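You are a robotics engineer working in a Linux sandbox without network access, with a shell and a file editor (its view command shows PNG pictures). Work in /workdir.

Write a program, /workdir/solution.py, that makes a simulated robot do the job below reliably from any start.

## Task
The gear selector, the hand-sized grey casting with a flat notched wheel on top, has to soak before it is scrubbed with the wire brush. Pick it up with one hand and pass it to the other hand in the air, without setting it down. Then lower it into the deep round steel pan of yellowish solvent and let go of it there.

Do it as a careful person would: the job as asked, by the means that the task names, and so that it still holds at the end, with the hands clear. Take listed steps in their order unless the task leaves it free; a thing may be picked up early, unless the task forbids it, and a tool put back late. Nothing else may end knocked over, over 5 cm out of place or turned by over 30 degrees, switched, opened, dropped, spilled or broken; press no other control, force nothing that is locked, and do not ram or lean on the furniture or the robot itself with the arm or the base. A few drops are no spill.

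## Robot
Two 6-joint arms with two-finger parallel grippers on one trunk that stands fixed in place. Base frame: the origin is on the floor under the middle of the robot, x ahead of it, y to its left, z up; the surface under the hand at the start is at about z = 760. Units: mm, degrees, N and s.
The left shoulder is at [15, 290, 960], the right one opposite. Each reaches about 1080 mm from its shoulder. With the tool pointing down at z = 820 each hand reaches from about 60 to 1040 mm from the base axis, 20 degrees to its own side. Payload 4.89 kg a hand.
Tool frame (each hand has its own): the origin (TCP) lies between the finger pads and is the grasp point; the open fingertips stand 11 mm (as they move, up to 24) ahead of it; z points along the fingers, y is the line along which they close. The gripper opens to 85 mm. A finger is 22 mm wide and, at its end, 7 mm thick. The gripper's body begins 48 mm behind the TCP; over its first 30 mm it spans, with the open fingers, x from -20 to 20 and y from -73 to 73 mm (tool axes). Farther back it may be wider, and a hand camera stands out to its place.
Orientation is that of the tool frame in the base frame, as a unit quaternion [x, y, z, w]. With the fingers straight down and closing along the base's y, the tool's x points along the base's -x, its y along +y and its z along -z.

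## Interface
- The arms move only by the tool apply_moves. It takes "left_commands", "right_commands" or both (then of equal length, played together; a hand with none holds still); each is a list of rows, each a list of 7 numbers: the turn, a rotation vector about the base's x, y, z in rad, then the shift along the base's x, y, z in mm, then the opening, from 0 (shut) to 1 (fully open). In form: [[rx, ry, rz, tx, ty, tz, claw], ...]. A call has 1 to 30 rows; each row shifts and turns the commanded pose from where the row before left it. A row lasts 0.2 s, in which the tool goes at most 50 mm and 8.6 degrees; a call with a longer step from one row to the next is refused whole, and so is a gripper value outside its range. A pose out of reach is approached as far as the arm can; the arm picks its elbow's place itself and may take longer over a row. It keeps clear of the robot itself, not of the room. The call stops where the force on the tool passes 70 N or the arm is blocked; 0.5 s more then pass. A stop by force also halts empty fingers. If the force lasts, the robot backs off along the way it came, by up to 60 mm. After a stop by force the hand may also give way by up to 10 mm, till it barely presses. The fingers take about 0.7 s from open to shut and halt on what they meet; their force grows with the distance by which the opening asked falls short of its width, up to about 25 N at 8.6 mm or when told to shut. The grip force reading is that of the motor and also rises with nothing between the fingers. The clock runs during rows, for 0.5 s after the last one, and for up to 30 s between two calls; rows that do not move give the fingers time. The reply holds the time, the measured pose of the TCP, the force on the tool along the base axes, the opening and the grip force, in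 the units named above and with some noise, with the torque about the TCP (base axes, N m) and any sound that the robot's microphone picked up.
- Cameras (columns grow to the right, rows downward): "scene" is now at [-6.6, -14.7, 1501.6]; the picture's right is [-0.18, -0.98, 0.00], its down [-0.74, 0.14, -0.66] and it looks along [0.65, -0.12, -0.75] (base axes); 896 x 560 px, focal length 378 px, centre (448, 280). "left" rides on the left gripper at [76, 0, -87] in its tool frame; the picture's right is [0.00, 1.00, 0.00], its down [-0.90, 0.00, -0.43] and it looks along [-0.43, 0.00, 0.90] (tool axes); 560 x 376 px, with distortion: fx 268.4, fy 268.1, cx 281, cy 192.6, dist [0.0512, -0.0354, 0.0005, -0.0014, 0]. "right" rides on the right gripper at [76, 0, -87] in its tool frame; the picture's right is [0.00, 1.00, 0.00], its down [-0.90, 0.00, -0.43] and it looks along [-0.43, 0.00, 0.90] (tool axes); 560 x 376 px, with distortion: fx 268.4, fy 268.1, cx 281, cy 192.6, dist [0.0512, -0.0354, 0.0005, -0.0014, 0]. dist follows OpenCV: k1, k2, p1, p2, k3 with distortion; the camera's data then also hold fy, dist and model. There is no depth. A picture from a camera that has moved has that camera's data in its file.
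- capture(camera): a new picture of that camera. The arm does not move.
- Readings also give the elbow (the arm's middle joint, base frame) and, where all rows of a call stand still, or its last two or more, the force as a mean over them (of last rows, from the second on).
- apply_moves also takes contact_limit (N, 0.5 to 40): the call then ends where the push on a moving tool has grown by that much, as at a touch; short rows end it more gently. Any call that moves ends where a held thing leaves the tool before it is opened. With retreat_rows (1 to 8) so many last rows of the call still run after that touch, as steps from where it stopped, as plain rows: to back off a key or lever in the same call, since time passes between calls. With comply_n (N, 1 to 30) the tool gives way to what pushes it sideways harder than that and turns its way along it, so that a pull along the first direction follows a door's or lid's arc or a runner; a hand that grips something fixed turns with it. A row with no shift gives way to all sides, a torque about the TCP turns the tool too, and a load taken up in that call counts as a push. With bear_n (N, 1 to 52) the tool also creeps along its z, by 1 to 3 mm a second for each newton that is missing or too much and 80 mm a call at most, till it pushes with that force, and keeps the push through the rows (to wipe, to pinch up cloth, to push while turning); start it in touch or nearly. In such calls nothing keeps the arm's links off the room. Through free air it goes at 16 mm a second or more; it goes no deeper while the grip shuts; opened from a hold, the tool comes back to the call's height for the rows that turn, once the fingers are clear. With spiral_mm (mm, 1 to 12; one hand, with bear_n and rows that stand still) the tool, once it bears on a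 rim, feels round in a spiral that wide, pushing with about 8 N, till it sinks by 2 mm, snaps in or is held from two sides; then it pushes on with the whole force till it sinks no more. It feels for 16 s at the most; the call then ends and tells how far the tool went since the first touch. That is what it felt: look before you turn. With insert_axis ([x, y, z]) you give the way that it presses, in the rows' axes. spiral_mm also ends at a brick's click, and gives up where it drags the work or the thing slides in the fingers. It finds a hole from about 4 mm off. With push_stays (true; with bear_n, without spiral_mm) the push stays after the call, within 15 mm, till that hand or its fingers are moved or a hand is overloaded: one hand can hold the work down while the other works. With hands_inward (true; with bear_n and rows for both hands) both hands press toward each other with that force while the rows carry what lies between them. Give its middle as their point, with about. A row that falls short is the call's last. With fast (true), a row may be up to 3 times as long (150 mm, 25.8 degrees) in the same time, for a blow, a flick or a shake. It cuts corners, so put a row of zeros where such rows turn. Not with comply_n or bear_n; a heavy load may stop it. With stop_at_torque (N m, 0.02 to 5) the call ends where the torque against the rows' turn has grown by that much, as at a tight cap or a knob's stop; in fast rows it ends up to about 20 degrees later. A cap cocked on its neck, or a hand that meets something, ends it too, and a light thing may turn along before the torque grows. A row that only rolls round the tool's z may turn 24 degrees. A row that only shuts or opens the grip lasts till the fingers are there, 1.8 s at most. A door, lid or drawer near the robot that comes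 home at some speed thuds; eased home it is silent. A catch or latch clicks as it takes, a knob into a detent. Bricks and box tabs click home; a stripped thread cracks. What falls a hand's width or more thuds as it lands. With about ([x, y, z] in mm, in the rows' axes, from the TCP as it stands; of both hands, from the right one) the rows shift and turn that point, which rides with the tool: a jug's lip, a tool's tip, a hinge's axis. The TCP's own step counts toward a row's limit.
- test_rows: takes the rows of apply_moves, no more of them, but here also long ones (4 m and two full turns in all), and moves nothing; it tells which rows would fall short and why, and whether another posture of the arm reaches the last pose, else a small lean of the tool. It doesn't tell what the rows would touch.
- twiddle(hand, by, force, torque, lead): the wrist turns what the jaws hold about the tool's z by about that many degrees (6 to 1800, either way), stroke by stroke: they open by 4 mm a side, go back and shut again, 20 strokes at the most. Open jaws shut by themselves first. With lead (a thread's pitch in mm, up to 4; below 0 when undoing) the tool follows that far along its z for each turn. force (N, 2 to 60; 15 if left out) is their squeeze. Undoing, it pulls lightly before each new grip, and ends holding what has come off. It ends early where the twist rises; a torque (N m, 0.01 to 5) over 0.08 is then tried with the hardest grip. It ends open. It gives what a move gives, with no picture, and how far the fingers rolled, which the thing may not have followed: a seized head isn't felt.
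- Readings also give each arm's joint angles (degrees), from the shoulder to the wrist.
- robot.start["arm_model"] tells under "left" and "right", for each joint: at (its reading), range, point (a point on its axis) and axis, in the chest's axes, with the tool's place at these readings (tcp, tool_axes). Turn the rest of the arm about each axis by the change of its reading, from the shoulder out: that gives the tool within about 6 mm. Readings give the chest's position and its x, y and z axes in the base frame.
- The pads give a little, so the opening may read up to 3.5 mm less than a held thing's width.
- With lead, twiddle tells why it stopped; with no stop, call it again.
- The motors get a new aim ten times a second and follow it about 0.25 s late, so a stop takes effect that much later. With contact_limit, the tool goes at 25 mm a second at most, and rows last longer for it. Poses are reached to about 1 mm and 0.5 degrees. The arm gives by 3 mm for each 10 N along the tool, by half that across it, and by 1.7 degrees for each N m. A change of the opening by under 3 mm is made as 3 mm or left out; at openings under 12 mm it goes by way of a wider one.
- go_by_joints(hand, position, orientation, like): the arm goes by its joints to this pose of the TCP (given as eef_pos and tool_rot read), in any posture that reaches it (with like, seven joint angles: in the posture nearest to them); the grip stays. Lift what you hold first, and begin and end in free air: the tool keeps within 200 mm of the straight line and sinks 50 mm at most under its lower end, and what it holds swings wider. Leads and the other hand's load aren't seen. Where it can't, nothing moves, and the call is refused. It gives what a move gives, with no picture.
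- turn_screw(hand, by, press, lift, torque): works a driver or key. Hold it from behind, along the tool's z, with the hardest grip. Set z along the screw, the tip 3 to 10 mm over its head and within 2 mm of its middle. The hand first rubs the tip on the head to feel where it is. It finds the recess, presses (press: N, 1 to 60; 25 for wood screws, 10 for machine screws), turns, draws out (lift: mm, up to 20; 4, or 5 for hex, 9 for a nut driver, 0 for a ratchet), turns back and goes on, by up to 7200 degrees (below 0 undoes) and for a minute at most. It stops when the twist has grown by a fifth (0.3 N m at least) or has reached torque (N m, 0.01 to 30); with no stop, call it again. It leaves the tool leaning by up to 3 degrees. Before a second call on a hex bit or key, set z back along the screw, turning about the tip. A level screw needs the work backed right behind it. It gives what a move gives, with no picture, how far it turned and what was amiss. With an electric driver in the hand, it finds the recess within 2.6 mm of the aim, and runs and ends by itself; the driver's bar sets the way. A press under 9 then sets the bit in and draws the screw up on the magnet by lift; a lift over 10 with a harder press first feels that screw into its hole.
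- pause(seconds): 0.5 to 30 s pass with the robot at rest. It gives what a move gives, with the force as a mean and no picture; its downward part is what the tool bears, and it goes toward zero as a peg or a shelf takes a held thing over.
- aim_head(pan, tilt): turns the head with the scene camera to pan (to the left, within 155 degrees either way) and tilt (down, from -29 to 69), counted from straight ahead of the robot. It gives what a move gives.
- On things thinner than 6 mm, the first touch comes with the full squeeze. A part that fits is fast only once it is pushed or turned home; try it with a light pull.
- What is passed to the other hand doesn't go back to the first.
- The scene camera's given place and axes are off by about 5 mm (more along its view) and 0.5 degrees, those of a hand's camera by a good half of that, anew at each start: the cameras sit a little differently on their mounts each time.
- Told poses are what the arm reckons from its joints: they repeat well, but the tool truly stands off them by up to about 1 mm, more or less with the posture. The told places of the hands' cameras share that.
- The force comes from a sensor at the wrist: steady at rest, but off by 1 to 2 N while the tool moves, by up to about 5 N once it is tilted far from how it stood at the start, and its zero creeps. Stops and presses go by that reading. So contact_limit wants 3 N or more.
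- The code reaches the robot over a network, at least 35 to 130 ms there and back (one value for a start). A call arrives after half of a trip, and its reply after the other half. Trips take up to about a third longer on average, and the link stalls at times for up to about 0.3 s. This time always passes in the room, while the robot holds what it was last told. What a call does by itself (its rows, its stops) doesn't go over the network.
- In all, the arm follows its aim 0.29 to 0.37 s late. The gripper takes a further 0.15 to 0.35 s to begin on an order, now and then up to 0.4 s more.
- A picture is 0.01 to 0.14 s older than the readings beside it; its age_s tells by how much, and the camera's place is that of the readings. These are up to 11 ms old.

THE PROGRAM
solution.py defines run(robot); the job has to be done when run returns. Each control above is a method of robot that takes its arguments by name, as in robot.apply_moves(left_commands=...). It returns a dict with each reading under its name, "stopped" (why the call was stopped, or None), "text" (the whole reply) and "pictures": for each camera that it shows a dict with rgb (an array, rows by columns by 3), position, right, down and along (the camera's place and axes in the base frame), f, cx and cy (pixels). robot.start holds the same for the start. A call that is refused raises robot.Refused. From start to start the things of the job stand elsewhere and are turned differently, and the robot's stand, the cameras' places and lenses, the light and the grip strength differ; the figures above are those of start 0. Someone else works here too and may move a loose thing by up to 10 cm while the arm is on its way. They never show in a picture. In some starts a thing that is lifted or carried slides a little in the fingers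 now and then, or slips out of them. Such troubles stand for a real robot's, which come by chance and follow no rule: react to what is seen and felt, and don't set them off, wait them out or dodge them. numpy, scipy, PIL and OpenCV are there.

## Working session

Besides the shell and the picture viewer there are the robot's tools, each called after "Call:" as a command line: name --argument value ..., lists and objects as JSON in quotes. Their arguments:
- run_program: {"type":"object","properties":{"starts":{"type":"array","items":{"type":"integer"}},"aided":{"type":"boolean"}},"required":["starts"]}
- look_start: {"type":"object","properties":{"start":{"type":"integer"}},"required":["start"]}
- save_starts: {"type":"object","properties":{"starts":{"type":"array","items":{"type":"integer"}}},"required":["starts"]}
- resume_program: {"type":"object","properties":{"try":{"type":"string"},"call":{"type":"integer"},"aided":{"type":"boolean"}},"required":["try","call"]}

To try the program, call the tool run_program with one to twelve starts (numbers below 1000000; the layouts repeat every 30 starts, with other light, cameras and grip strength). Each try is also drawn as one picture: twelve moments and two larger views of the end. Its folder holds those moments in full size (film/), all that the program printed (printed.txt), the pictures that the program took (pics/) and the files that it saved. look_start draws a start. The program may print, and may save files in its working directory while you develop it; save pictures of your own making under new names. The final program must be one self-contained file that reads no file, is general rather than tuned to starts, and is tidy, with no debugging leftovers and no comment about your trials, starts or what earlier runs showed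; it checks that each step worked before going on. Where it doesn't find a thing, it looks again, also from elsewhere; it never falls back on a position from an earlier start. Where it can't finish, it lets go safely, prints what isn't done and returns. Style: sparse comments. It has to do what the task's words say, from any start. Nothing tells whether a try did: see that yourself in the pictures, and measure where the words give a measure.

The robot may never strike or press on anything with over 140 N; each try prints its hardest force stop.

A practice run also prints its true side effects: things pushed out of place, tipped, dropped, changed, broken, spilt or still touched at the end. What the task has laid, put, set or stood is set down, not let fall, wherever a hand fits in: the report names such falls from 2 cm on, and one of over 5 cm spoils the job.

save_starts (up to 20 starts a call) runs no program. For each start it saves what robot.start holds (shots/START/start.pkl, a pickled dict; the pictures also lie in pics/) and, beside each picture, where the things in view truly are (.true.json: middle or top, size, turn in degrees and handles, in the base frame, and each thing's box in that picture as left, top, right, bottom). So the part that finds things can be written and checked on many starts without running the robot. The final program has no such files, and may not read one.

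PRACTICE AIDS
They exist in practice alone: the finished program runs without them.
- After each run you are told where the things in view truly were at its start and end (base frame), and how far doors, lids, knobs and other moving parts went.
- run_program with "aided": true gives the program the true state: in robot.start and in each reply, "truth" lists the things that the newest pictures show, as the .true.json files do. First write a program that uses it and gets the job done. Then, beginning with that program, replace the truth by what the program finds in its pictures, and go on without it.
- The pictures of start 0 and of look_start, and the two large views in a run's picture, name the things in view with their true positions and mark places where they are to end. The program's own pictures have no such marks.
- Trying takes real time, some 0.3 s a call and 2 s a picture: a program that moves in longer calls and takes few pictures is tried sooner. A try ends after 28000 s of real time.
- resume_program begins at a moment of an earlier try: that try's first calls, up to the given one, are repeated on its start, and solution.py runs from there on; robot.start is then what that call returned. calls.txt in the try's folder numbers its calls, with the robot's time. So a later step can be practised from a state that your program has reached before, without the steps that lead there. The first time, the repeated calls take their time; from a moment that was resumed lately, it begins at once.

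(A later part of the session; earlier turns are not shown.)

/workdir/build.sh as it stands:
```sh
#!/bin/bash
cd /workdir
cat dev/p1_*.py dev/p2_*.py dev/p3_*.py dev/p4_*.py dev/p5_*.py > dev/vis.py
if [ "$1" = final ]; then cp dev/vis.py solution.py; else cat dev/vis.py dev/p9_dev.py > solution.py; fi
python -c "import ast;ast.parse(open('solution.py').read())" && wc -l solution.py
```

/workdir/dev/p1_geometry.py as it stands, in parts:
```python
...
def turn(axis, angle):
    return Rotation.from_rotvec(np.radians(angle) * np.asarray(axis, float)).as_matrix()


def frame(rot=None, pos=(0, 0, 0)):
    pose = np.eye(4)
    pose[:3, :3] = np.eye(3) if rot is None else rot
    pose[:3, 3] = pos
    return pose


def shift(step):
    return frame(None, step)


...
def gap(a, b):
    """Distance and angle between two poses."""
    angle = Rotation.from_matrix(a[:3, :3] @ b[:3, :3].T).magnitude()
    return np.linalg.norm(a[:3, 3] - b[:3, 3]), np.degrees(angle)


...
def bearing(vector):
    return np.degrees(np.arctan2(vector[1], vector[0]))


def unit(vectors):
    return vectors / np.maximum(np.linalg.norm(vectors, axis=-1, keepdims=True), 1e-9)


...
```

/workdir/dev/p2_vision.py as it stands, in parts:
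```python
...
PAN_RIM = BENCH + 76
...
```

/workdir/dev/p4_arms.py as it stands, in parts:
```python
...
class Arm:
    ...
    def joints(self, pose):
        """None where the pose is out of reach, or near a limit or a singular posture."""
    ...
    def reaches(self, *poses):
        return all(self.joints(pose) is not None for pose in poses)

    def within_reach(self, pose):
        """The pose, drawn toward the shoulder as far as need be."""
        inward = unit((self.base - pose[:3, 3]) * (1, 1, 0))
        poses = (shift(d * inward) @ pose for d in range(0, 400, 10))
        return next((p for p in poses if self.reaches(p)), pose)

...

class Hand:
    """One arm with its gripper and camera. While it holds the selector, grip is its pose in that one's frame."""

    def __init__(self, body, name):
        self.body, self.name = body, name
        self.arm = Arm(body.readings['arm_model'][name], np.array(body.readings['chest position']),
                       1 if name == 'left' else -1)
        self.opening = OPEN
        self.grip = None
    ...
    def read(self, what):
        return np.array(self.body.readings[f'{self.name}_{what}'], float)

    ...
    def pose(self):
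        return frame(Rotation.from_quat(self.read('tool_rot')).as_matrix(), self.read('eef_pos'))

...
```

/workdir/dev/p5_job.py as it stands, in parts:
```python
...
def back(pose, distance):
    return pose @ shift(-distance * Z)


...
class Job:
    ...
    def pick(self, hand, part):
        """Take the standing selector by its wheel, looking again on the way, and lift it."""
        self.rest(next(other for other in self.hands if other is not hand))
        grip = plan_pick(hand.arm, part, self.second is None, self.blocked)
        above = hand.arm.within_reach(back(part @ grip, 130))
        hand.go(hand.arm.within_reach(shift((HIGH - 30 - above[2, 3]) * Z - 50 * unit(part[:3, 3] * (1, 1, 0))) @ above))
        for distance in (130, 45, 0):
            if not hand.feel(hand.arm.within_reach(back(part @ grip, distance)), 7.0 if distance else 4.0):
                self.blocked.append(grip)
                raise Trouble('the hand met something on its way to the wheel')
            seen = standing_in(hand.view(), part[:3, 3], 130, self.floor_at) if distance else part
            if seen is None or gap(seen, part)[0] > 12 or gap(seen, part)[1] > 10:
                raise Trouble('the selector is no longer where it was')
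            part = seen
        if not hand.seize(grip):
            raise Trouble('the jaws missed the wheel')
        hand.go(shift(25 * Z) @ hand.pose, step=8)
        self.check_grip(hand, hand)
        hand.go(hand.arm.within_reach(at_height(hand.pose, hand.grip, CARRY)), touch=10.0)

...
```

```bash
cd /workdir; python - <<'E'
s=open('/workdir/dev/p4_arms.py').read()
a=s.index('    def within_reach');b=s.index('class Hand')
s=s[:a]+'''    def inward(self, pose):
        return unit((self.base - pose[:3, 3]) * (1, 1, 0))

    def within_reach(self, pose, margin=20.0):
        """The pose, drawn toward the shoulder as far as need be."""
        poses = (shift(d * self.inward(pose)) @ pose for d in range(0, 400, 5))
        return next((p for p in poses if self.reaches(p, shift(-margin * self.inward(pose)) @ p)), pose)

    def way(self, start, goal, step=45.0, angle=8.0):
        """Poses along a line, eased in and out. It bows inward, or turns the long way round, if it must."""
        change = goal[:3, :3] @ start[:3, :3].T
        quat = Rotation.from_matrix(change).as_quat()
        short = (2 * bearing((quat[3], quat[2])) + 180) % 360 - 180
        tilt = np.degrees(Rotation.from_matrix(turn(Z, -short) @ change).as_rotvec())
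        spins = (short, short - np.copysign(360, short)) if start[2, 3] > PAN_RIM + 50 else (short,)
        for spin, bow in itertools.product(spins, (0, 0.3, 0.6, 1)):
            rows = max(gap(start, goal)[0] / step, np.hypot(spin, np.linalg.norm(tilt)) / angle)
            sag = 4 * bow * min(8 * rows, 120) * self.inward(start)
            times = np.linspace(0, 1, int((1.5 + bow) * rows) + 3)
            poses = [frame(turn(Z, spin * t) @ turn(tilt, t) @ start[:3, :3],
                           start[:3, 3] + t * (goal[:3, 3] - start[:3, 3]) + t * (1 - t) * sag)
                     for t in times ** 2 * (3 - 2 * times)]
            angles = [self.joints(pose) for pose in poses]
            first = next((k for k, a in enumerate(angles[:4]) if a is not None), 0)
            if all(a is not None for a in angles[first:]) and np.all(abs(np.diff(angles[first:], axis=0)) < 40):
                return poses
        return None


'''+s[b:]
open('/workdir/dev/p4_arms.py','w').write(s)
s=open('/workdir/dev/p5_job.py').read()
s=s.replace("""            if arm.reaches(tool, back(tool, 45), shift(25 * Z) @ tool) \\
""","""            if arm.reaches(tool, back(tool, 45), shift(25 * Z) @ tool) and abs(arm.joints(tool)[5]) < 162 \\
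""")
s=s.replace("hand.arm.within_reach(back(part @ grip, distance))","hand.arm.within_reach(back(part @ grip, distance), 0)")
open('/workdir/dev/p5_job.py','w').write(s)
E
./build.sh; python dev/mock.py | cut -c1-330 | awk '$1==1||$1==15||$1==22||$1==25||$1==2||$1==18||/Trou|Not|Error/'; echo; python dev/mock.py mp 1| cut -c1-360 | awk '/Trou|Not|Error/'; echo; python dev/mock.py d 1| cut -c1-16,30-60,130-400
```

```text
922 solution.py
1 [1028.  117.] pan [ 521. -379.] clock 123 cpu 2.7 end 23 tilt 35 across 105 cam [ 32.  12. 179.] meet (array([526., 190.]), 35) near 543 []
2 [977.  55.] pan [ 485. -116.] clock 112 cpu 0.9 end 12 tilt 20 across 100 cam [ 51. -43. 164.] meet (array([526., 140.]), 35) near 254 []
15 [976.  52.] pan [ 453. -290.] clock 90 cpu 0.9 end 22 tilt 20 across 65 cam [-115.   49.   94.] meet (array([ 666., -166.]), 110) near 246 []
18 [980. 106.] pan [576. -24.] clock 103 cpu 1.0 end 23 tilt 20 across 105 cam [ 36. -57. 164.] meet (array([586., 240.]), 35) near 216 []
22 [1051.  196.] pan [ 600. -221.] clock 107 cpu 1.2 end 12 tilt 45 across 115 cam [  5.  -9. 184.] meet (array([529., 237.]), 50) near 427 []
25 [1032.  101.] pan [ 533. -363.] clock 125 cpu 2.1 end 23 tilt 35 across 105 cam [ 34.   6. 179.] meet (array([526., 190.]), 35) near 518 []

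7 [1115.  218.] pan [624. 114.] clock 12 cpu 0.8 end 501 tilt 180 across 90 cam [-98.  29. -85.] meet None near 0 ['Trouble: the selector is out of reach', 'Trouble: the selector is out of reach', 'Trouble: the selector is out of reach', 'Trouble: the selector is out of reach', 'Trouble: the selector is out of reach', 'Trouble: the selector is out of reach']
22 [1094.  217.] pan [ 573. -300.] clock 16 cpu 0.8 end 734 tilt 180 across 90 cam [ 25.  99. -85.] meet None near 0 ['Trouble: the selector is out of reach', 'Trouble: the selector is out of reach', 'Trouble: the selector is out of reach', 'Trouble: the selector is out of reach', 'Trouble: the selector is out of reach', 'Trouble: the selector is out of reac

0 [821. 151.] pa.] clock 148 cpu 1.3 end 8 tiltr 326 ['Trouble: the selector slipped out of the left hand']
1 [1028.  117.] 79.] clock 166 cpu 2.8 end 8 tinear 543 ['Trouble: the selector slipped out of the left hand']
2 [977.  55.] pa.] clock 176 cpu 1.5 end 8 tiltar 254 ['Trouble: the selector slipped out of the left hand']
3 [777. 279.] pa.] clock 145 cpu 0.9 end 4 tiltr 460 ['Trouble: the selector slipped out of the right hand']
4 [820. 144.] pa.] clock 136 cpu 1.0 end 8 tiltr 276 ['Trouble: the selector slipped out of the left hand']
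5 [808.  79.] pa clock 139 cpu 1.0 end 8 tilt 5235 ['Trouble: the selector slipped out of the left hand']
6 [817.  94.] pa clock 140 cpu 0.9 end 4 tilt 5220 ['Trouble: the selector slipped out of the right hand']
7 [1023.  195.] .] clock 98 cpu 0.8 end 12 tilt near 222 []
8 [905. 107.] pa.] clock 140 cpu 1.1 end 8 tiltr 302 ['Trouble: the selector slipped out of the left hand']
9 [740.  97.] pa clock 151 cpu 1.0 end 8 tilt 5242 ['Trouble: the selector slipped out of the left hand']
10 [849. 214.] p7.] clock 153 cpu 1.0 end 4 tilar 479 ['Trouble: the selector slipped out of the right hand']
11 [780. 131.] p] clock 151 cpu 1.4 end 8 tilt  258 ['Trouble: the selector slipped out of the left hand']
12 [834.  97.] p5.] clock 134 cpu 1.1 end 8 tilar 386 ['Trouble: the selector slipped out of the left hand']
13 [949. 119.] p3.] clock 143 cpu 1.5 end 4 tilear 458 ['Trouble: the selector slipped out of the right hand']
14 [871.  93.] p7.] clock 144 cpu 1.1 end 8 til near 302 ['Trouble: the selector slipped out of the left hand']
15 [976.  52.] p0.] clock 132 cpu 1.6 end 8 til5) near 8 ['Trouble: the selector slipped out of the left hand']
16 [876.  88.] p8.] clock 167 cpu 1.6 end 8 tilar 280 ['Trouble: the selector slipped out of the left hand']
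17 [885. 103.] p] clock 151 cpu 1.4 end 8 tilt ear 222 ['Trouble: the selector slipped out of the left hand']
18 [980. 106.] p] clock 145 cpu 1.6 end 23 tiltar 216 ['Trouble: the selector slipped out of the left hand']
19 [822.  78.] p2.] clock 123 cpu 1.2 end 8 tilar 450 ['Trouble: the selector slipped out of the left hand']
20 [874. 192.] p4.] clock 137 cpu 1.0 end 4 tilar 401 ['Trouble: the selector slipped out of the right hand']
21 [927. 117.] p] clock 130 cpu 0.9 end 4 tilt  218 ['Trouble: the selector slipped out of the right hand']
22 [1051.  196.]221.] clock 155 cpu 1.5 end 4 t near 427 ['Trouble: the selector slipped out of the right hand']
23 [891. 107.] p2.] clock 146 cpu 1.6 end 8 til115) near 8 ['Trouble: the selector slipped out of the left hand']
24 [833.  89.] p2.] clock 134 cpu 1.0 end 4 tilar 324 ['Trouble: the selector slipped out of the right hand']
25 [1032.  101.]363.] clock 146 cpu 2.6 end 8 t near 467 ['Trouble: the selector slipped out of the left hand']
26 [885. 142.] p8.] clock 139 cpu 1.4 end 8 tilar 390 ['Trouble: the selector slipped out of the left hand']
27 [963. 209.] p] clock 135 cpu 1.0 end 4 tilt ear 197 ['Trouble: the selector slipped out of the right hand']
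28 [872.  90.] p1.] clock 149 cpu 1.1 end 8 til near 349 ['Trouble: the selector slipped out of the left hand']
29 [935. 159.] p] clock 126 cpu 1.1 end 8 tilt ear 200 ['Trouble: the selector slipped out of the left hand']
```

Call:
run_program --starts '[12,9,1,22,2,0,27,15]' --aided true

```text
start 12: the program ran to its end; ended at 96 s after 42 calls; force stops 0; side effects: none; picture: runs/010_start12/film.png
truly, at the start (base frame, mm): gear selector middle [834.0, 94.0, 788.0], turned -154.0 degrees; parts wash pan middle [626.0, -295.0, 798.0], turned 175.0 degrees; wire brush middle [844.0, -364.0, 775.0], turned 68.0 degrees; selector wheel middle [832.0, 100.0, 807.0], turned to 0.0 degrees (shut -36.0, open 36.0)
truly, at the end (base frame, mm): gear selector middle [574.0, -281.0, 799.0], turned 70.0 degrees; parts wash pan middle [626.0, -295.0, 798.0], turned 175.0 degrees; selector wheel middle [557.0, -276.0, 806.0], turned to 0.0 degrees (shut -36.0, open 36.0); roller lever middle [535.0, -311.0, 782.0], turned to 0.1 degrees (shut 0.0, open 18.0); wire brush middle [844.0, -364.0, 775.0], turned 68.0 degrees; domed hub cap middle [983.0, -196.0, 798.0], turned -90.0 degrees
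truly, parts that move: selector wheel turns from -36 (shut) to 36 (open) degrees: 0 at the start, 0 to 0 on the way, 0 at the end; roller lever turns from 0 (shut) to 18 (open) degrees: 0.1 at the start, 0.1 to 0.1 on the way, 0.1 at the end; lever roller turns from 0 (shut) to 360 (open) degrees: 0.3 at the start, 0.2 to 0.3 on the way, 0.3 at the end
   pan [ 622. -296.  836.] 0.73799485 0.99999994 0.12480091510009172
   pan [ 627.2 -296.4  836. ] 0.832068 0.99991894 0.21915481567930467
   pan [ 628.2 -292.9  836. ] 0.91991025 0.25570503 0.18520340316884357
  [36] stopped: stopped in row 12 (right hand): the force on the tool changed by as much as was asked; the commanded pose now lies on the row's line, as far along as the tool got @ attempt:866/set_down:844/feel:547/do:597
final None

start 9: the program ran to its end; ended at 95 s after 41 calls; force stops 0; side effects: selector is still touched; selector wheel is still touched; picture: runs/010_start9/film.png
truly, at the start (base frame, mm): gear selector middle [738.0, 99.0, 788.0], turned 79.0 degrees; parts wash pan middle [480.0, -30.0, 798.0], turned 126.0 degrees; roller lever middle [717.0, 59.0, 814.0], turned to 0.1 degrees (shut 0.0, open 18.0); selector wheel middle [744.0, 98.0, 807.0], turned to 0.0 degrees (shut -36.0, open 36.0)
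truly, at the end (base frame, mm): gear selector middle [538.0, 32.0, 920.0], turned -119.0 degrees; parts wash pan middle [480.0, -30.0, 798.0], turned 126.0 degrees; lever roller middle [563.0, 53.0, 954.0], turned to 0.2 degrees (shut 0.0, open 360.0); selector wheel middle [540.0, 23.0, 937.0], turned to 0.0 degrees (shut -36.0, open 36.0); roller lever middle [578.0, 50.0, 949.0], turned to 0.1 degrees (shut 0.0, open 18.0)
truly, parts that move: roller lever turns from 0 (shut) to 18 (open) degrees: 0.1 at the start, 0.1 to 0.1 on the way, 0.1 at the end; selector wheel turns from -36 (shut) to 36 (open) degrees: 0 at the start, 0 to 0 on the way, 0 at the end; lever roller turns from 0 (shut) to 360 (open) degrees: 0.2 at the start, 0.2 to 0.2 on the way, 0.2 at the end
   pan [482. -28. 836.] 0.79824007 0.9999999 0.13806800278036796
   pan [481.3 -31.7 836. ] 0.8119389 0.979287 0.2122515122071862
Trouble: the right arm fell short of [494. -50. 963.]
Trouble: the right arm fell short of [494. -50. 963.]
Trouble: the right arm fell short of [494. -50. 963.]
Trouble: the right arm fell short of [494. -50. 963.]
Trouble: the right arm fell short of [494. -50. 963.]
Trouble: the right arm fell short of [494. -50. 963.]

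start 1: the program ran to its end; ended at 259 s after 92 calls; force stops 2, the hardest at 92 N; side effects: none; picture: runs/010_start1/film.png
truly, at the start (base frame, mm): gear selector middle [1029.0, 120.0, 788.0], turned 6.0 degrees; parts wash pan middle [521.0, -379.0, 798.0], turned -110.0 degrees; wire brush middle [794.0, -364.0, 775.0], turned 68.0 degrees
truly, at the end (base frame, mm): gear selector middle [732.0, 190.0, 793.0], turned 149.0 degrees; parts wash pan middle [521.0, -379.0, 798.0], turned -110.0 degrees; selector wheel middle [729.0, 183.0, 775.0], turned to -0.0 degrees (shut -36.0, open 36.0); roller lever middle [776.0, 177.0, 768.0], turned to 0.1 degrees (shut 0.0, open 18.0)
truly, parts that move: roller lever turns from 0 (shut) to 18 (open) degrees: 0.1 at the start, 0.1 to 0.1 on the way, 0.1 at the end; selector wheel turns from -36 (shut) to 36 (open) degrees: 0 at the start, -0.1 to 0 on the way, -0 at the end
   pan [ 526. -374.  836.] 0.70833147 0.9999999 0.13393736084821417
   pan [ 523.8 -381.7  836. ] 0.78057337 0.979287 0.2527808631105302
Trouble: there is no room for the second hand
  [32] stopped: stopped in row 11 (left hand): the force on the tool changed by as much as was asked; the commanded pose now lies on the row's line, as far along as the tool got @ recover:877/put_back:882/set_down:844/feel:547/do:597
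  [49] stopped: stopped in row 4 (left hand): the held thing left the tool; the commanded pose is now the measured one @ attempt:863/pick:781/go:555/feel:547/do:597
Trouble: the selector slipped out of the left hand
  [83] stopped: stopped in row 17 (right hand): the held thing left the tool; the commanded pose is now the measured one @ attempt:866/hover:833/go:555/feel:547/do:597
Trouble: the selector slipped out of the right hand
  [89] stopped: stopped in row 13 (left hand): the force on the tool passed its limit at 89 N (the readings are from after the stop) (hand on the other arm); the commanded pose is now the measured one @ attempt:862/find_selector:756/overlook:742/go:555/feel:547/do:597
Trouble: the right hand met something on its way to [ 544.   91. 1080.]
Trouble: the left arm fell short of [ 554.   86. 1118.]
  [92] stopped: stopped in row 3 (left hand): the force on the tool passed its limit at 92 N (the readings are from after the stop) (hand on the other arm); the commanded pose is now the measured one @ attempt:862/find_selector:756/overlook:742/go:555/feel:547/do:597
Trouble: the right hand met something on its way to [ 544.   91. 1080.]

start 22: the program ran to its end; ended at 188 s after 74 calls; force stops 0; side effects: none; picture: runs/010_start22/film.png
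truly, at the start (base frame, mm): gear selector middle [1048.0, 197.0, 788.0], turned 95.0 degrees; parts wash pan middle [600.0, -221.0, 798.0], turned -72.0 degrees; spark plug middle [400.0, 800.0, 810.0], turned -70.0 degrees; cylinder head middle [400.0, 800.0, 782.0], turned -70.0 degrees
truly, at the end (base frame, mm): gear selector middle [551.0, -212.0, 799.0], turned 76.0 degrees; parts wash pan middle [600.0, -221.0, 798.0], turned -72.0 degrees; selector wheel middle [533.0, -208.0, 807.0], turned to 0.0 degrees (shut -36.0, open 36.0); lever roller middle [520.0, -247.0, 803.0], turned to 11.0 degrees (shut 0.0, open 360.0); roller lever middle [515.0, -248.0, 788.0], turned to 0.1 degrees (shut 0.0, open 18.0); wire brush middle [844.0, -314.0, 775.0], turned 68.0 degrees; domed hub cap middle [983.0, -146.0, 798.0], turned -90.0 degrees
truly, parts that move: roller lever turns from 0 (shut) to 18 (open) degrees: 0.1 at the start, 0.1 to 0.1 on the way, 0.1 at the end; selector wheel turns from -36 (shut) to 36 (open) degrees: 0 at the start, 0 to 0 on the way, 0 at the end; lever roller turns from 0 (shut) to 360 (open) degrees: 11.2 at the start, 11 to 11.2 on the way, 11 at the end
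   pan [ 592. -224.  836.] 0.71772456 1.0 0.14049697369669203
   pan [ 600.4 -222.9  836. ] 0.85799044 0.9999999 0.18549994176495552
  [18] stopped: stopped in row 10 (left hand): the held thing left the tool; the commanded pose is now the measured one @ attempt:865/hand_over:806/present:801/go:555/feel:547/do:597
Trouble: the selector slipped out of the left hand
  [32] stopped: stopped in row 6 (left hand): the held thing left the tool; the commanded pose is now the measured one @ attempt:863/pick:779/go:555/feel:547/do:597
Trouble: the selector slipped out of the left hand
   pan [ 601.9 -219.3  836. ] 0.77487314 0.21812043 0.1840736446734626
  [68] stopped: stopped in row 12 (right hand): the force on the tool changed by as much as was asked; the commanded pose now lies on the row's line, as far along as the tool got @ attempt:866/set_down:844/feel:547/do:597
final None

start 2: the program ran to its end; ended at 89 s after 39 calls; force stops 0; side effects: selector is still touched; selector wheel is still touched; picture: runs/010_start2/film.png
truly, at the start (base frame, mm): gear selector middle [974.0, 55.0, 788.0], turned 130.0 degrees; parts wash pan middle [485.0, -116.0, 798.0], turned 42.0 degrees; wire brush middle [744.0, -414.0, 775.0], turned 68.0 degrees
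truly, at the end (base frame, mm): gear selector middle [501.0, -15.0, 922.0], turned -133.0 degrees; parts wash pan middle [485.0, -116.0, 798.0], turned 42.0 degrees; selector wheel middle [501.0, -23.0, 940.0], turned to 0.0 degrees (shut -36.0, open 36.0); lever roller middle [531.0, 1.0, 955.0], turned to 0.5 degrees (shut 0.0, open 360.0); roller lever middle [545.0, -6.0, 950.0], turned to 0.1 degrees (shut 0.0, open 18.0)
truly, parts that move: selector wheel turns from -36 (shut) to 36 (open) degrees: 0 at the start, 0 to 0 on the way, 0 at the end; roller lever turns from 0 (shut) to 18 (open) degrees: 0.1 at the start, 0.1 to 0.1 on the way, 0.1 at the end; lever roller turns from 0 (shut) to 360 (open) degrees: 0.5 at the start, 0.5 to 0.5 on the way, 0.5 at the end
   pan [ 478. -120.  836.] 0.7405969 1.0000001 0.14075829780731208
   pan [ 487.8 -116.2  836. ] 0.8274806 1.0000001 0.18527714601168044
Trouble: the right arm fell short of [ 479. -128.  964.]
Trouble: the right arm fell short of [ 490. -130.  964.]
Trouble: the right arm fell short of [ 490. -130.  964.]
Trouble: the right arm fell short of [ 490. -130.  964.]
Trouble: the right arm fell short of [ 490. -130.  964.]
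Trouble: the right arm fell short of [ 490. -130.  964.]

start 0: the program ran to its end; ended at 115 s after 53 calls; force stops 0; side effects: selector is still touched; selector wheel is still touched; picture: runs/010_start0/film.png
truly, at the start (base frame, mm): gear selector middle [820.0, 148.0, 788.0], turned -163.0 degrees; parts wash pan middle [567.0, -186.0, 798.0], turned 168.0 degrees; selector wheel middle [819.0, 153.0, 807.0], turned to 0.0 degrees (shut -36.0, open 36.0); roller lever middle [866.0, 148.0, 814.0], turned to 0.1 degrees (shut 0.0, open 18.0); wire brush middle [794.0, -314.0, 775.0], turned 68.0 degrees
truly, at the end (base frame, mm): gear selector middle [581.0, 11.0, 909.0], turned -112.0 degrees; parts wash pan middle [567.0, -186.0, 798.0], turned 168.0 degrees; lever roller middle [603.0, 35.0, 942.0], turned to 0.6 degrees (shut 0.0, open 360.0); selector wheel middle [584.0, 3.0, 926.0], turned to -0.0 degrees (shut -36.0, open 36.0); roller lever middle [618.0, 34.0, 937.0], turned to 0.1 degrees (shut 0.0, open 18.0); domed hub cap middle [933.0, -146.0, 798.0], turned -90.0 degrees; wire brush middle [794.0, -314.0, 775.0], turned 68.0 degrees; flywheel side crankcase middle [911.0, -84.0, 789.0], turned -90.0 degrees
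truly, parts that move: selector wheel turns from -36 (shut) to 36 (open) degrees: 0 at the start, 0 to 0 on the way, -0 at the end; roller lever turns from 0 (shut) to 18 (open) degrees: 0.1 at the start, 0.1 to 0.1 on the way, 0.1 at the end; lever roller turns from 0 (shut) to 360 (open) degrees: 0.6 at the start, 0.6 to 0.6 on the way, 0.6 at the end
   pan [ 558. -188.  836.] 0.8037116 1.0 0.14848269739772926
   pan [ 568.9 -187.   836. ] 0.82779366 0.99999976 0.21156151930563347
  [14] stopped: stopped in row 6 (left hand): the held thing left the tool; the commanded pose is now the measured one @ attempt:863/pick:779/go:555/feel:547/do:597
Trouble: the selector slipped out of the left hand
Trouble: the right arm fell short of [ 560. -197.  963.]
Trouble: the right arm fell short of [ 574. -199.  963.]
Trouble: the right arm fell short of [ 574. -199.  963.]
Trouble: the right arm fell short of [ 574. -199.  963.]
Trouble: the right arm fell short of [ 574. -199.  963.]

start 27: the program ran to its end; ended at 106 s after 50 calls; force stops 0; side effects: none; picture: runs/010_start27/film.png
truly, at the start (base frame, mm): gear selector middle [965.0, 211.0, 788.0], turned -17.0 degrees; parts wash pan middle [615.0, 87.0, 798.0], turned 131.0 degrees
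truly, at the end (base frame, mm): gear selector middle [639.0, 132.0, 799.0], turned -33.0 degrees; parts wash pan middle [615.0, 87.0, 798.0], turned 131.0 degrees; selector wheel middle [649.0, 147.0, 807.0], turned to 0.0 degrees (shut -36.0, open 36.0); lever roller middle [617.0, 172.0, 803.0], turned to -0.3 degrees (shut 0.0, open 360.0); roller lever middle [618.0, 177.0, 788.0], turned to 0.1 degrees (shut 0.0, open 18.0)
truly, parts that move: roller lever turns from 0 (shut) to 18 (open) degrees: 0.1 at the start, 0.1 to 0.1 on the way, 0.1 at the end; selector wheel turns from -36 (shut) to 36 (open) degrees: 0 at the start, 0 to 0 on the way, 0 at the end; lever roller turns from 0 (shut) to 360 (open) degrees: 0.1 at the start, -0.3 to 0.1 on the way, -0.3 at the end
   pan [628.  88. 836.] 0.78910387 1.0000001 0.1312169194512941
   pan [615.4  84.3 836. ] 0.8189273 0.8591988 0.168931117787127
   pan [619.  113.6 836. ] 0.59408695 0.21203905 0.08645415067365261
   pan [598.6  49.2 836. ] 0.4868501 0.32337937 0.11858181698320247
   pan [628.6  87.2 836. ] 0.42654568 1.0 0.16541914153260967
   pan [614.6  85.2 836. ] 0.8155779 0.48089504 0.16960179631102013
   pan [617.9 114.7 836. ] 0.5604454 0.21439886 0.09172466144172794
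   pan [627.9  88.7 836. ] 0.41151 1.0 0.14694216784909045
   pan [613.9  86.7 836. ] 0.82118696 0.59840536 0.16303390267173762
  [44] stopped: stopped in row 11 (right hand): the force on the tool changed by as much as was asked; the commanded pose now lies on the row's line, as far along as the tool got @ attempt:866/set_down:844/feel:547/do:597
final None

start 15: the program ran to its end; ended at 131 s after 61 calls; force stops 0; side effects: none; picture: runs/010_start15/film.png
truly, at the start (base frame, mm): gear selector middle [975.0, 49.0, 788.0], turned -178.0 degrees; parts wash pan middle [453.0, -290.0, 798.0], turned 27.0 degrees; wire brush middle [744.0, -414.0, 775.0], turned 68.0 degrees; domed hub cap middle [883.0, -246.0, 798.0], turned -90.0 degrees
truly, at the end (base frame, mm): gear selector middle [452.0, -284.0, 792.0], turned -119.0 degrees; parts wash pan middle [453.0, -290.0, 798.0], turned 27.0 degrees; roller lever middle [484.0, -253.0, 818.0], turned to 0.1 degrees (shut 0.0, open 18.0); selector wheel middle [447.0, -281.0, 811.0], turned to 0.0 degrees (shut -36.0, open 36.0); wire brush middle [744.0, -414.0, 775.0], turned 68.0 degrees
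truly, parts that move: selector wheel turns from -36 (shut) to 36 (open) degrees: 0 at the start, 0 to 0 on the way, 0 at the end; roller lever turns from 0 (shut) to 18 (open) degrees: 0.1 at the start, 0.1 to 0.1 on the way, 0.1 at the end
   pan [ 458. -292.  836.] 0.78607506 0.99999994 0.13903208131965805
   pan [ 451.7 -292.4  836. ] 0.8224897 0.8874863 0.2000778353666733
  [14] stopped: stopped in row 6 (left hand): the held thing left the tool; the commanded pose is now the measured one @ attempt:863/pick:779/go:555/feel:547/do:597
Trouble: the selector slipped out of the left hand
   pan [ 506.1 -305.6  836. ] 0.55727893 0.21518141 0.18204666272160586
   pan [ 458.1 -291.6  836. ] 0.59036314 0.99999976 0.1296778233085326
   pan [ 507.9 -306.6  836. ] 0.54064846 0.19809487 0.18189164892427903
   pan [ 459.9 -292.6  836. ] 0.57929343 0.9999999 0.13157635778871926
   pan [ 454.1 -292.7  836. ] 0.8245091 0.50766265 0.19872197816173562
  [55] stopped: stopped in row 12 (right hand): the force on the tool changed by as much as was asked; the commanded pose now lies on the row's line, as far along as the tool got @ attempt:866/set_down:844/feel:547/do:597
final [[  -0.5    0.9   -0.   449.7]
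 [  -0.9   -0.5   -0.  -282.7]
 [  -0.     0.     1.   767. ]
 [   0.     0.     0.     1. ]]
```

```bash
cd /workdir; python dev/show.py 010_start1 | cut -c1-210
```

```text
  0   0.0 start                                     
  1   0.0 capture tempt:860/find_pan:746/picture:608 scene
  2   2.3 apply_m verlook:742/go:555/feel:547/do:597 r [ 576. -374. 1080.] w85.2 F[1.0, 0.1, 0.1]
  3   0.0 capture /overlook:743/view:572/picture:608 right
  4   4.1 apply_m 40/rest:733/go:555/feel:547/do:597 r [ 480. -353. 1052.] w85.2 F[1.3, 0.2, -0.1]
  5   6.7 apply_m verlook:742/go:555/feel:547/do:597 l [ 780.  150. 1080.] w85.2 F[0.0, -0.1, -0.2]
  6   0.0 capture /overlook:743/view:572/picture:608 left part [1028.  118.  760.] tilt 0
  7  15.5 apply_m 63/pick:768/go:555/feel:547/do:597 l [ 829.  120. 1058.] w85.2 F[-0.8, 1.2, -0.4]
  8  19.0 apply_m 63/pick:768/go:555/feel:547/do:597 l [ 909.   86. 1051.] w85.2 F[-1.7, 0.9, -1.0]
  9  25.4 apply_m tempt:863/pick:770/feel:547/do:597 l [959.  91. 917.] w85.2 F[-1.2, 1.1, -0.5]
 10   0.0 capture :863/pick:773/view:572/picture:608 left part [1028.  118.  760.] tilt 0
 11  29.6 apply_m tempt:863/pick:770/feel:547/do:597 l [1002.  108.  847.] w85.2 F[-1.4, 1.4, -0.7]
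 12   0.0 capture :863/pick:773/view:572/picture:608 left part [1028.  118.  760.] tilt 0
 13  32.3 apply_m tempt:863/pick:770/feel:547/do:597 l [1027.  118.  812.] w85.2 F[-1.2, 0.8, -0.6]
 14  33.6 apply_m 7/seize:566/set_opening:562/do:597 l [1027.  118.  812.] w76.8 F[-1.1, 1.5, -0.6]
 15  35.6 apply_m 63/pick:779/go:555/feel:547/do:597 l [1027.  118.  836.] w76.8 F[-1.5, 1.4, -5.2]
 16   0.0 capture heck_grip:785/view:572/picture:608 left part [1028.  118.  784.] tilt 0 l: [-1.1 -0.3 52.3] z[ 0.55  0.15 -0.82]
 17  39.8 apply_m 63/pick:781/go:555/feel:547/do:597 l [999. 127. 914.] w76.8 F[-1.3, 1.0, -4.8]
 18  43.0 apply_m present:797/go:555/feel:547/do:597 l [800. 101. 914.] w76.3 F[-1.2, 1.0, -4.7]
 19  50.1 apply_m present:801/go:555/feel:547/do:597 l [578. 172. 914.] w76.3 F[0.7, 1.2, -3.5]
 20  53.0 apply_m present:801/go:555/feel:547/do:597 l [530. 187. 914.] w76.3 F[0.7, 0.2, -3.1]
 21  55.9 apply_m present:802/go:555/feel:547/do:597 l [550. 212. 924.] w76.3 F[0.5, -0.4, -2.3]
 22  57.2 apply_m nd_over:807/set_opening:562/do:597 r [ 480. -353. 1052.] w70.3 F[1.2, -0.5, 0.2]
 23  61.1 apply_m nd_over:808/go:555/feel:547/do:597 r [ 444.   86. 1082.] w70.3 F[0.1, 0.6, -0.6]
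 24  62.9 apply_m nd_over:809/go:555/feel:547/do:597 r [480. 129. 978.] w70.3 F[-0.1, 0.2, -0.1]
 25   0.0 capture heck_grip:785/view:572/picture:608 left part [530. 186. 876.] tilt 36 l: [ 3.   0.7 59. ] z[ 0.58  0.12 -0.8 ]
 26  64.8 apply_m recover:873/set_opening:562/do:597 r [480. 129. 978.] w85.2 F[0.2, 0.0, -0.2]
 27  68.3 apply_m recover:874/feel:547/do:597        r [ 445.   86. 1020.] w85.2 F[1.1, 1.2, -0.1]
 28  72.2 apply_m 75/rest:733/go:555/feel:547/do:597 r [ 481. -353. 1054.] w85.2 F[1.0, 0.6, 0.0]
 29  90.4 apply_m ut_back:881/go:555/feel:547/do:597 l [969. 123. 920.] w76.3 F[-1.8, -0.4, -3.9]
 30  94.0 apply_m ut_back:881/go:555/feel:547/do:597 l [1035.  108.  920.] w76.3 F[-2.0, 0.0, -3.9]
 31  98.0 apply_m k:882/set_down:843/feel:547/do:597 l [1035.  108.  838.] w76.3 F[-1.8, 0.0, -3.8]
 32 100.9 apply_m k:882/set_down:844/feel:547/do:597 l [1035.  108.  821.] w76.8 F[-1.8, 0.1, -3.9]
 33 102.2 apply_m et_down:850/set_opening:562/do:597 l [1035.  108.  822.] w85.2 F[-1.3, 0.3, -0.1]
 34 105.7 apply_m et_down:851/go:555/feel:547/do:597 l [1003.  130.  880.] w85.2 F[-1.5, 0.4, -0.5]
 35 110.8 apply_m et_down:852/go:555/feel:547/do:597 l [1003.  130.  990.] w85.2 F[-1.7, -0.1, -0.7]
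 36 117.5 apply_m verlook:742/go:555/feel:547/do:597 l [ 783.  122. 1074.] w85.2 F[0.0, 0.7, 0.8]
 37 119.5 apply_m verlook:742/go:555/feel:547/do:597 l [ 777.  119. 1079.] w85.2 F[0.1, 0.7, 0.2]
 38   0.0 capture /overlook:743/view:572/picture:608 left part [1033.  109.  760.] tilt 0
 39 127.2 apply_m 63/pick:768/go:555/feel:547/do:597 l [ 913.  140. 1051.] w85.2 F[-1.1, 0.0, 0.3]
 40 129.0 apply_m 63/pick:768/go:555/feel:547/do:597 l [ 929.  138. 1050.] w85.2 F[-1.8, 0.4, -0.3]
 41 135.2 apply_m tempt:863/pick:770/feel:547/do:597 l [978. 143. 923.] w85.2 F[-1.2, 0.1, 0.2]
 42   0.0 capture :863/pick:773/view:572/picture:608 left part [1033.  109.  760.] tilt 0
 43 139.5 apply_m tempt:863/pick:770/feel:547/do:597 l [1013.  121.  849.] w85.2 F[-1.2, 0.3, 0.6]
 44   0.0 capture :863/pick:773/view:572/picture:608 left part [1033.  109.  760.] tilt 0
 45 142.2 apply_m tempt:863/pick:770/feel:547/do:597 l [1032.  110.  811.] w85.2 F[-1.1, 0.2, 0.1]
 46 143.7 apply_m 7/seize:566/set_opening:562/do:597 l [1032.  110.  811.] w76.8 F[-1.5, 0.8, 0.1]
 47 145.6 apply_m 63/pick:779/go:555/feel:547/do:597 l [1033.  109.  836.] w76.8 F[-1.2, -0.1, -4.6]
 48   0.0 capture heck_grip:785/view:572/picture:608 left part [1033.  109.  784.] tilt 0 l: [-0.3 -0.2 51.6] z[ 0.49  0.13 -0.86]
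 49 148.4 apply_m 63/pick:781/go:555/feel:547/do:597 l [1017.  115.  886.] w66.5 F[-1.4, -0.5, -0.5]
 50 149.8 apply_m recover:873/set_opening:562/do:597 l [1017.  115.  886.] w85.2 F[-1.2, -0.2, -0.5]
 51 153.3 apply_m recover:874/feel:547/do:597        l [987. 133. 946.] w85.2 F[-0.8, -0.2, -0.2]
 52 156.1 apply_m 75/rest:732/go:555/feel:547/do:597 l [ 987.  133. 1000.] w85.2 F[-1.0, 0.0, -0.5]
 53 162.9 apply_m 75/rest:733/go:555/feel:547/do:597 l [ 554.   87. 1119.] w85.2 F[0.2, 0.7, 0.0]
 54 165.4 apply_m verlook:742/go:555/feel:547/do:597 l [ 781.  124. 1080.] w85.2 F[0.0, 0.8, 0.4]
 55   0.0 capture /overlook:743/view:572/picture:608 left part [1005.  127.  760.] tilt 0
 56 173.1 apply_m 63/pick:768/go:555/feel:547/do:597 l [ 916.  161. 1050.] w85.2 F[-0.7, -0.6, 0.2]
 57 174.2 apply_m 63/pick:768/go:555/feel:547/do:597 l [ 919.  161. 1050.] w85.2 F[-1.0, 0.2, 0.1]
 58 180.3 apply_m tempt:863/pick:770/feel:547/do:597 l [968. 167. 928.] w85.2 F[-1.1, 0.1, 0.4]
 59   0.0 capture :863/pick:773/view:572/picture:608 left part [1005.  127.  760.] tilt 0
 60 184.6 apply_m tempt:863/pick:770/feel:547/do:597 l [991. 141. 851.] w85.2 F[-1.2, 0.0, 0.3]
 61   0.0 capture :863/pick:773/view:572/picture:608 left part [1005.  127.  760.] tilt 0
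 62 187.4 apply_m tempt:863/pick:770/feel:547/do:597 l [1005.  126.  810.] w85.2 F[-0.9, -0.1, 0.2]
 63 188.9 apply_m 7/seize:566/set_opening:562/do:597 l [1005.  127.  810.] w76.8 F[-2.7, 0.0, 1.0]
 64 190.8 apply_m 63/pick:779/go:555/feel:547/do:597 l [1005.  127.  835.] w76.8 F[-0.5, 0.0, -4.1]
 65   0.0 capture heck_grip:785/view:572/picture:608 left part [1005.  127.  784.] tilt 0 l: [-0.3  0.1 50.6] z[ 0.4   0.1  -0.91]
 66 194.9 apply_m 63/pick:781/go:555/feel:547/do:597 l [986. 133. 913.] w76.8 F[-0.9, 0.0, -4.0]
 67 198.1 apply_m present:797/go:555/feel:547/do:597 l [788. 105. 913.] w76.8 F[-0.6, 0.0, -3.8]
 68 205.2 apply_m present:801/go:555/feel:547/do:597 l [567. 178. 911.] w76.8 F[0.8, 0.2, -3.6]
 69 207.9 apply_m present:801/go:555/feel:547/do:597 l [526. 192. 911.] w76.8 F[0.7, 1.2, -3.7]
 70 210.8 apply_m present:802/go:555/feel:547/do:597 l [551. 209. 924.] w76.8 F[0.9, 0.3, -2.9]
 71 212.3 apply_m nd_over:807/set_opening:562/do:597 r [ 481. -353. 1054.] w70.3 F[1.1, 0.3, 0.8]
 72 218.4 apply_m nd_over:808/go:555/feel:547/do:597 r [ 415.  120. 1082.] w70.3 F[0.6, 0.0, 0.0]
 73 220.2 apply_m nd_over:809/go:555/feel:547/do:597 r [461. 150. 978.] w70.3 F[0.2, 0.1, -0.1]
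 74   0.0 capture heck_grip:785/view:572/picture:608 left part [525. 193. 885.] tilt 38 l: [ 0.   0.1 49.9] z[ 0.41  0.11 -0.91]
 75 222.8 apply_m nd_over:815/go:555/feel:547/do:597 r [481. 168. 954.] w70.3 F[0.1, 0.4, 0.2]
 76 225.7 apply_m :865/hand_over:816/feel:547/do:597 r [522. 188. 920.] w70.3 F[0.3, 0.4, -1.0]
 77 227.2 apply_m 6/seize:566/set_opening:562/do:597 r [521. 189. 922.] w55.9 F[0.4, -0.2, 2.7]
 78 228.5 apply_m nd_over:822/set_opening:562/do:597 l [551. 209. 924.] w85.2 F[1.0, 0.4, 0.9]
 79 231.0 apply_m nd_over:824/go:555/feel:547/do:597 l [588. 213. 949.] w85.2 F[0.9, 0.4, 1.2]
 80   0.0 capture heck_grip:785/view:572/picture:608 left part [528. 191. 881.] tilt 36 r: [ 8.7 26.4 28.1] z[-0.4  -0.91  0.  ]
 81 232.7 apply_m nd_over:826/go:555/feel:547/do:597 l [650. 221. 990.] w85.2 F[0.8, 0.5, 1.2]
 82 236.0 apply_m 27/rest:733/go:555/feel:547/do:597 l [ 553.   86. 1119.] w85.2 F[0.0, 0.8, -0.3]
 83 240.0 apply_m 6/hover:833/go:555/feel:547/do:597 r [518.  96. 929.] w44.4 F[0.4, -0.5, -0.1]
 84 241.5 apply_m recover:873/set_opening:562/do:597 r [518.  96. 929.] w70.3 F[0.6, -0.7, -0.1]
 85 245.0 apply_m recover:874/feel:547/do:597        r [463. 106. 970.] w70.3 F[1.2, -0.4, 0.6]
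 86 246.9 apply_m 75/rest:732/go:555/feel:547/do:597 r [ 462.  106. 1000.] w70.3 F[0.8, -0.6, -0.4]
 87 251.6 apply_m 75/rest:733/go:555/feel:547/do:597 r [ 480. -354. 1053.] w70.3 F[0.2, 0.5, 0.2]
 88 252.9 apply_m 75/rest:734/set_opening:562/do:597 r [ 480. -353. 1053.] w85.2 F[0.5, 0.8, 1.0]
 89 256.1 apply_m verlook:742/go:555/feel:547/do:597 r [ 530.  -22. 1069.] w85.2 F[1.0, -3.1, 0.3]
 90 257.2 apply_m 40/rest:733/go:555/feel:547/do:597 l [ 558.   95. 1124.] w81.1 F[11.9, 38.0, 9.5]
 91 258.3 apply_m 40/rest:733/go:555/feel:547/do:597 l [ 556.   89. 1122.] w80.9 F[16.2, 48.8, 16.5]
 92 259.4 apply_m verlook:742/go:555/feel:547/do:597 r [ 529.  -26. 1061.] w85.2 F[1.5, 0.2, -1.1]
```

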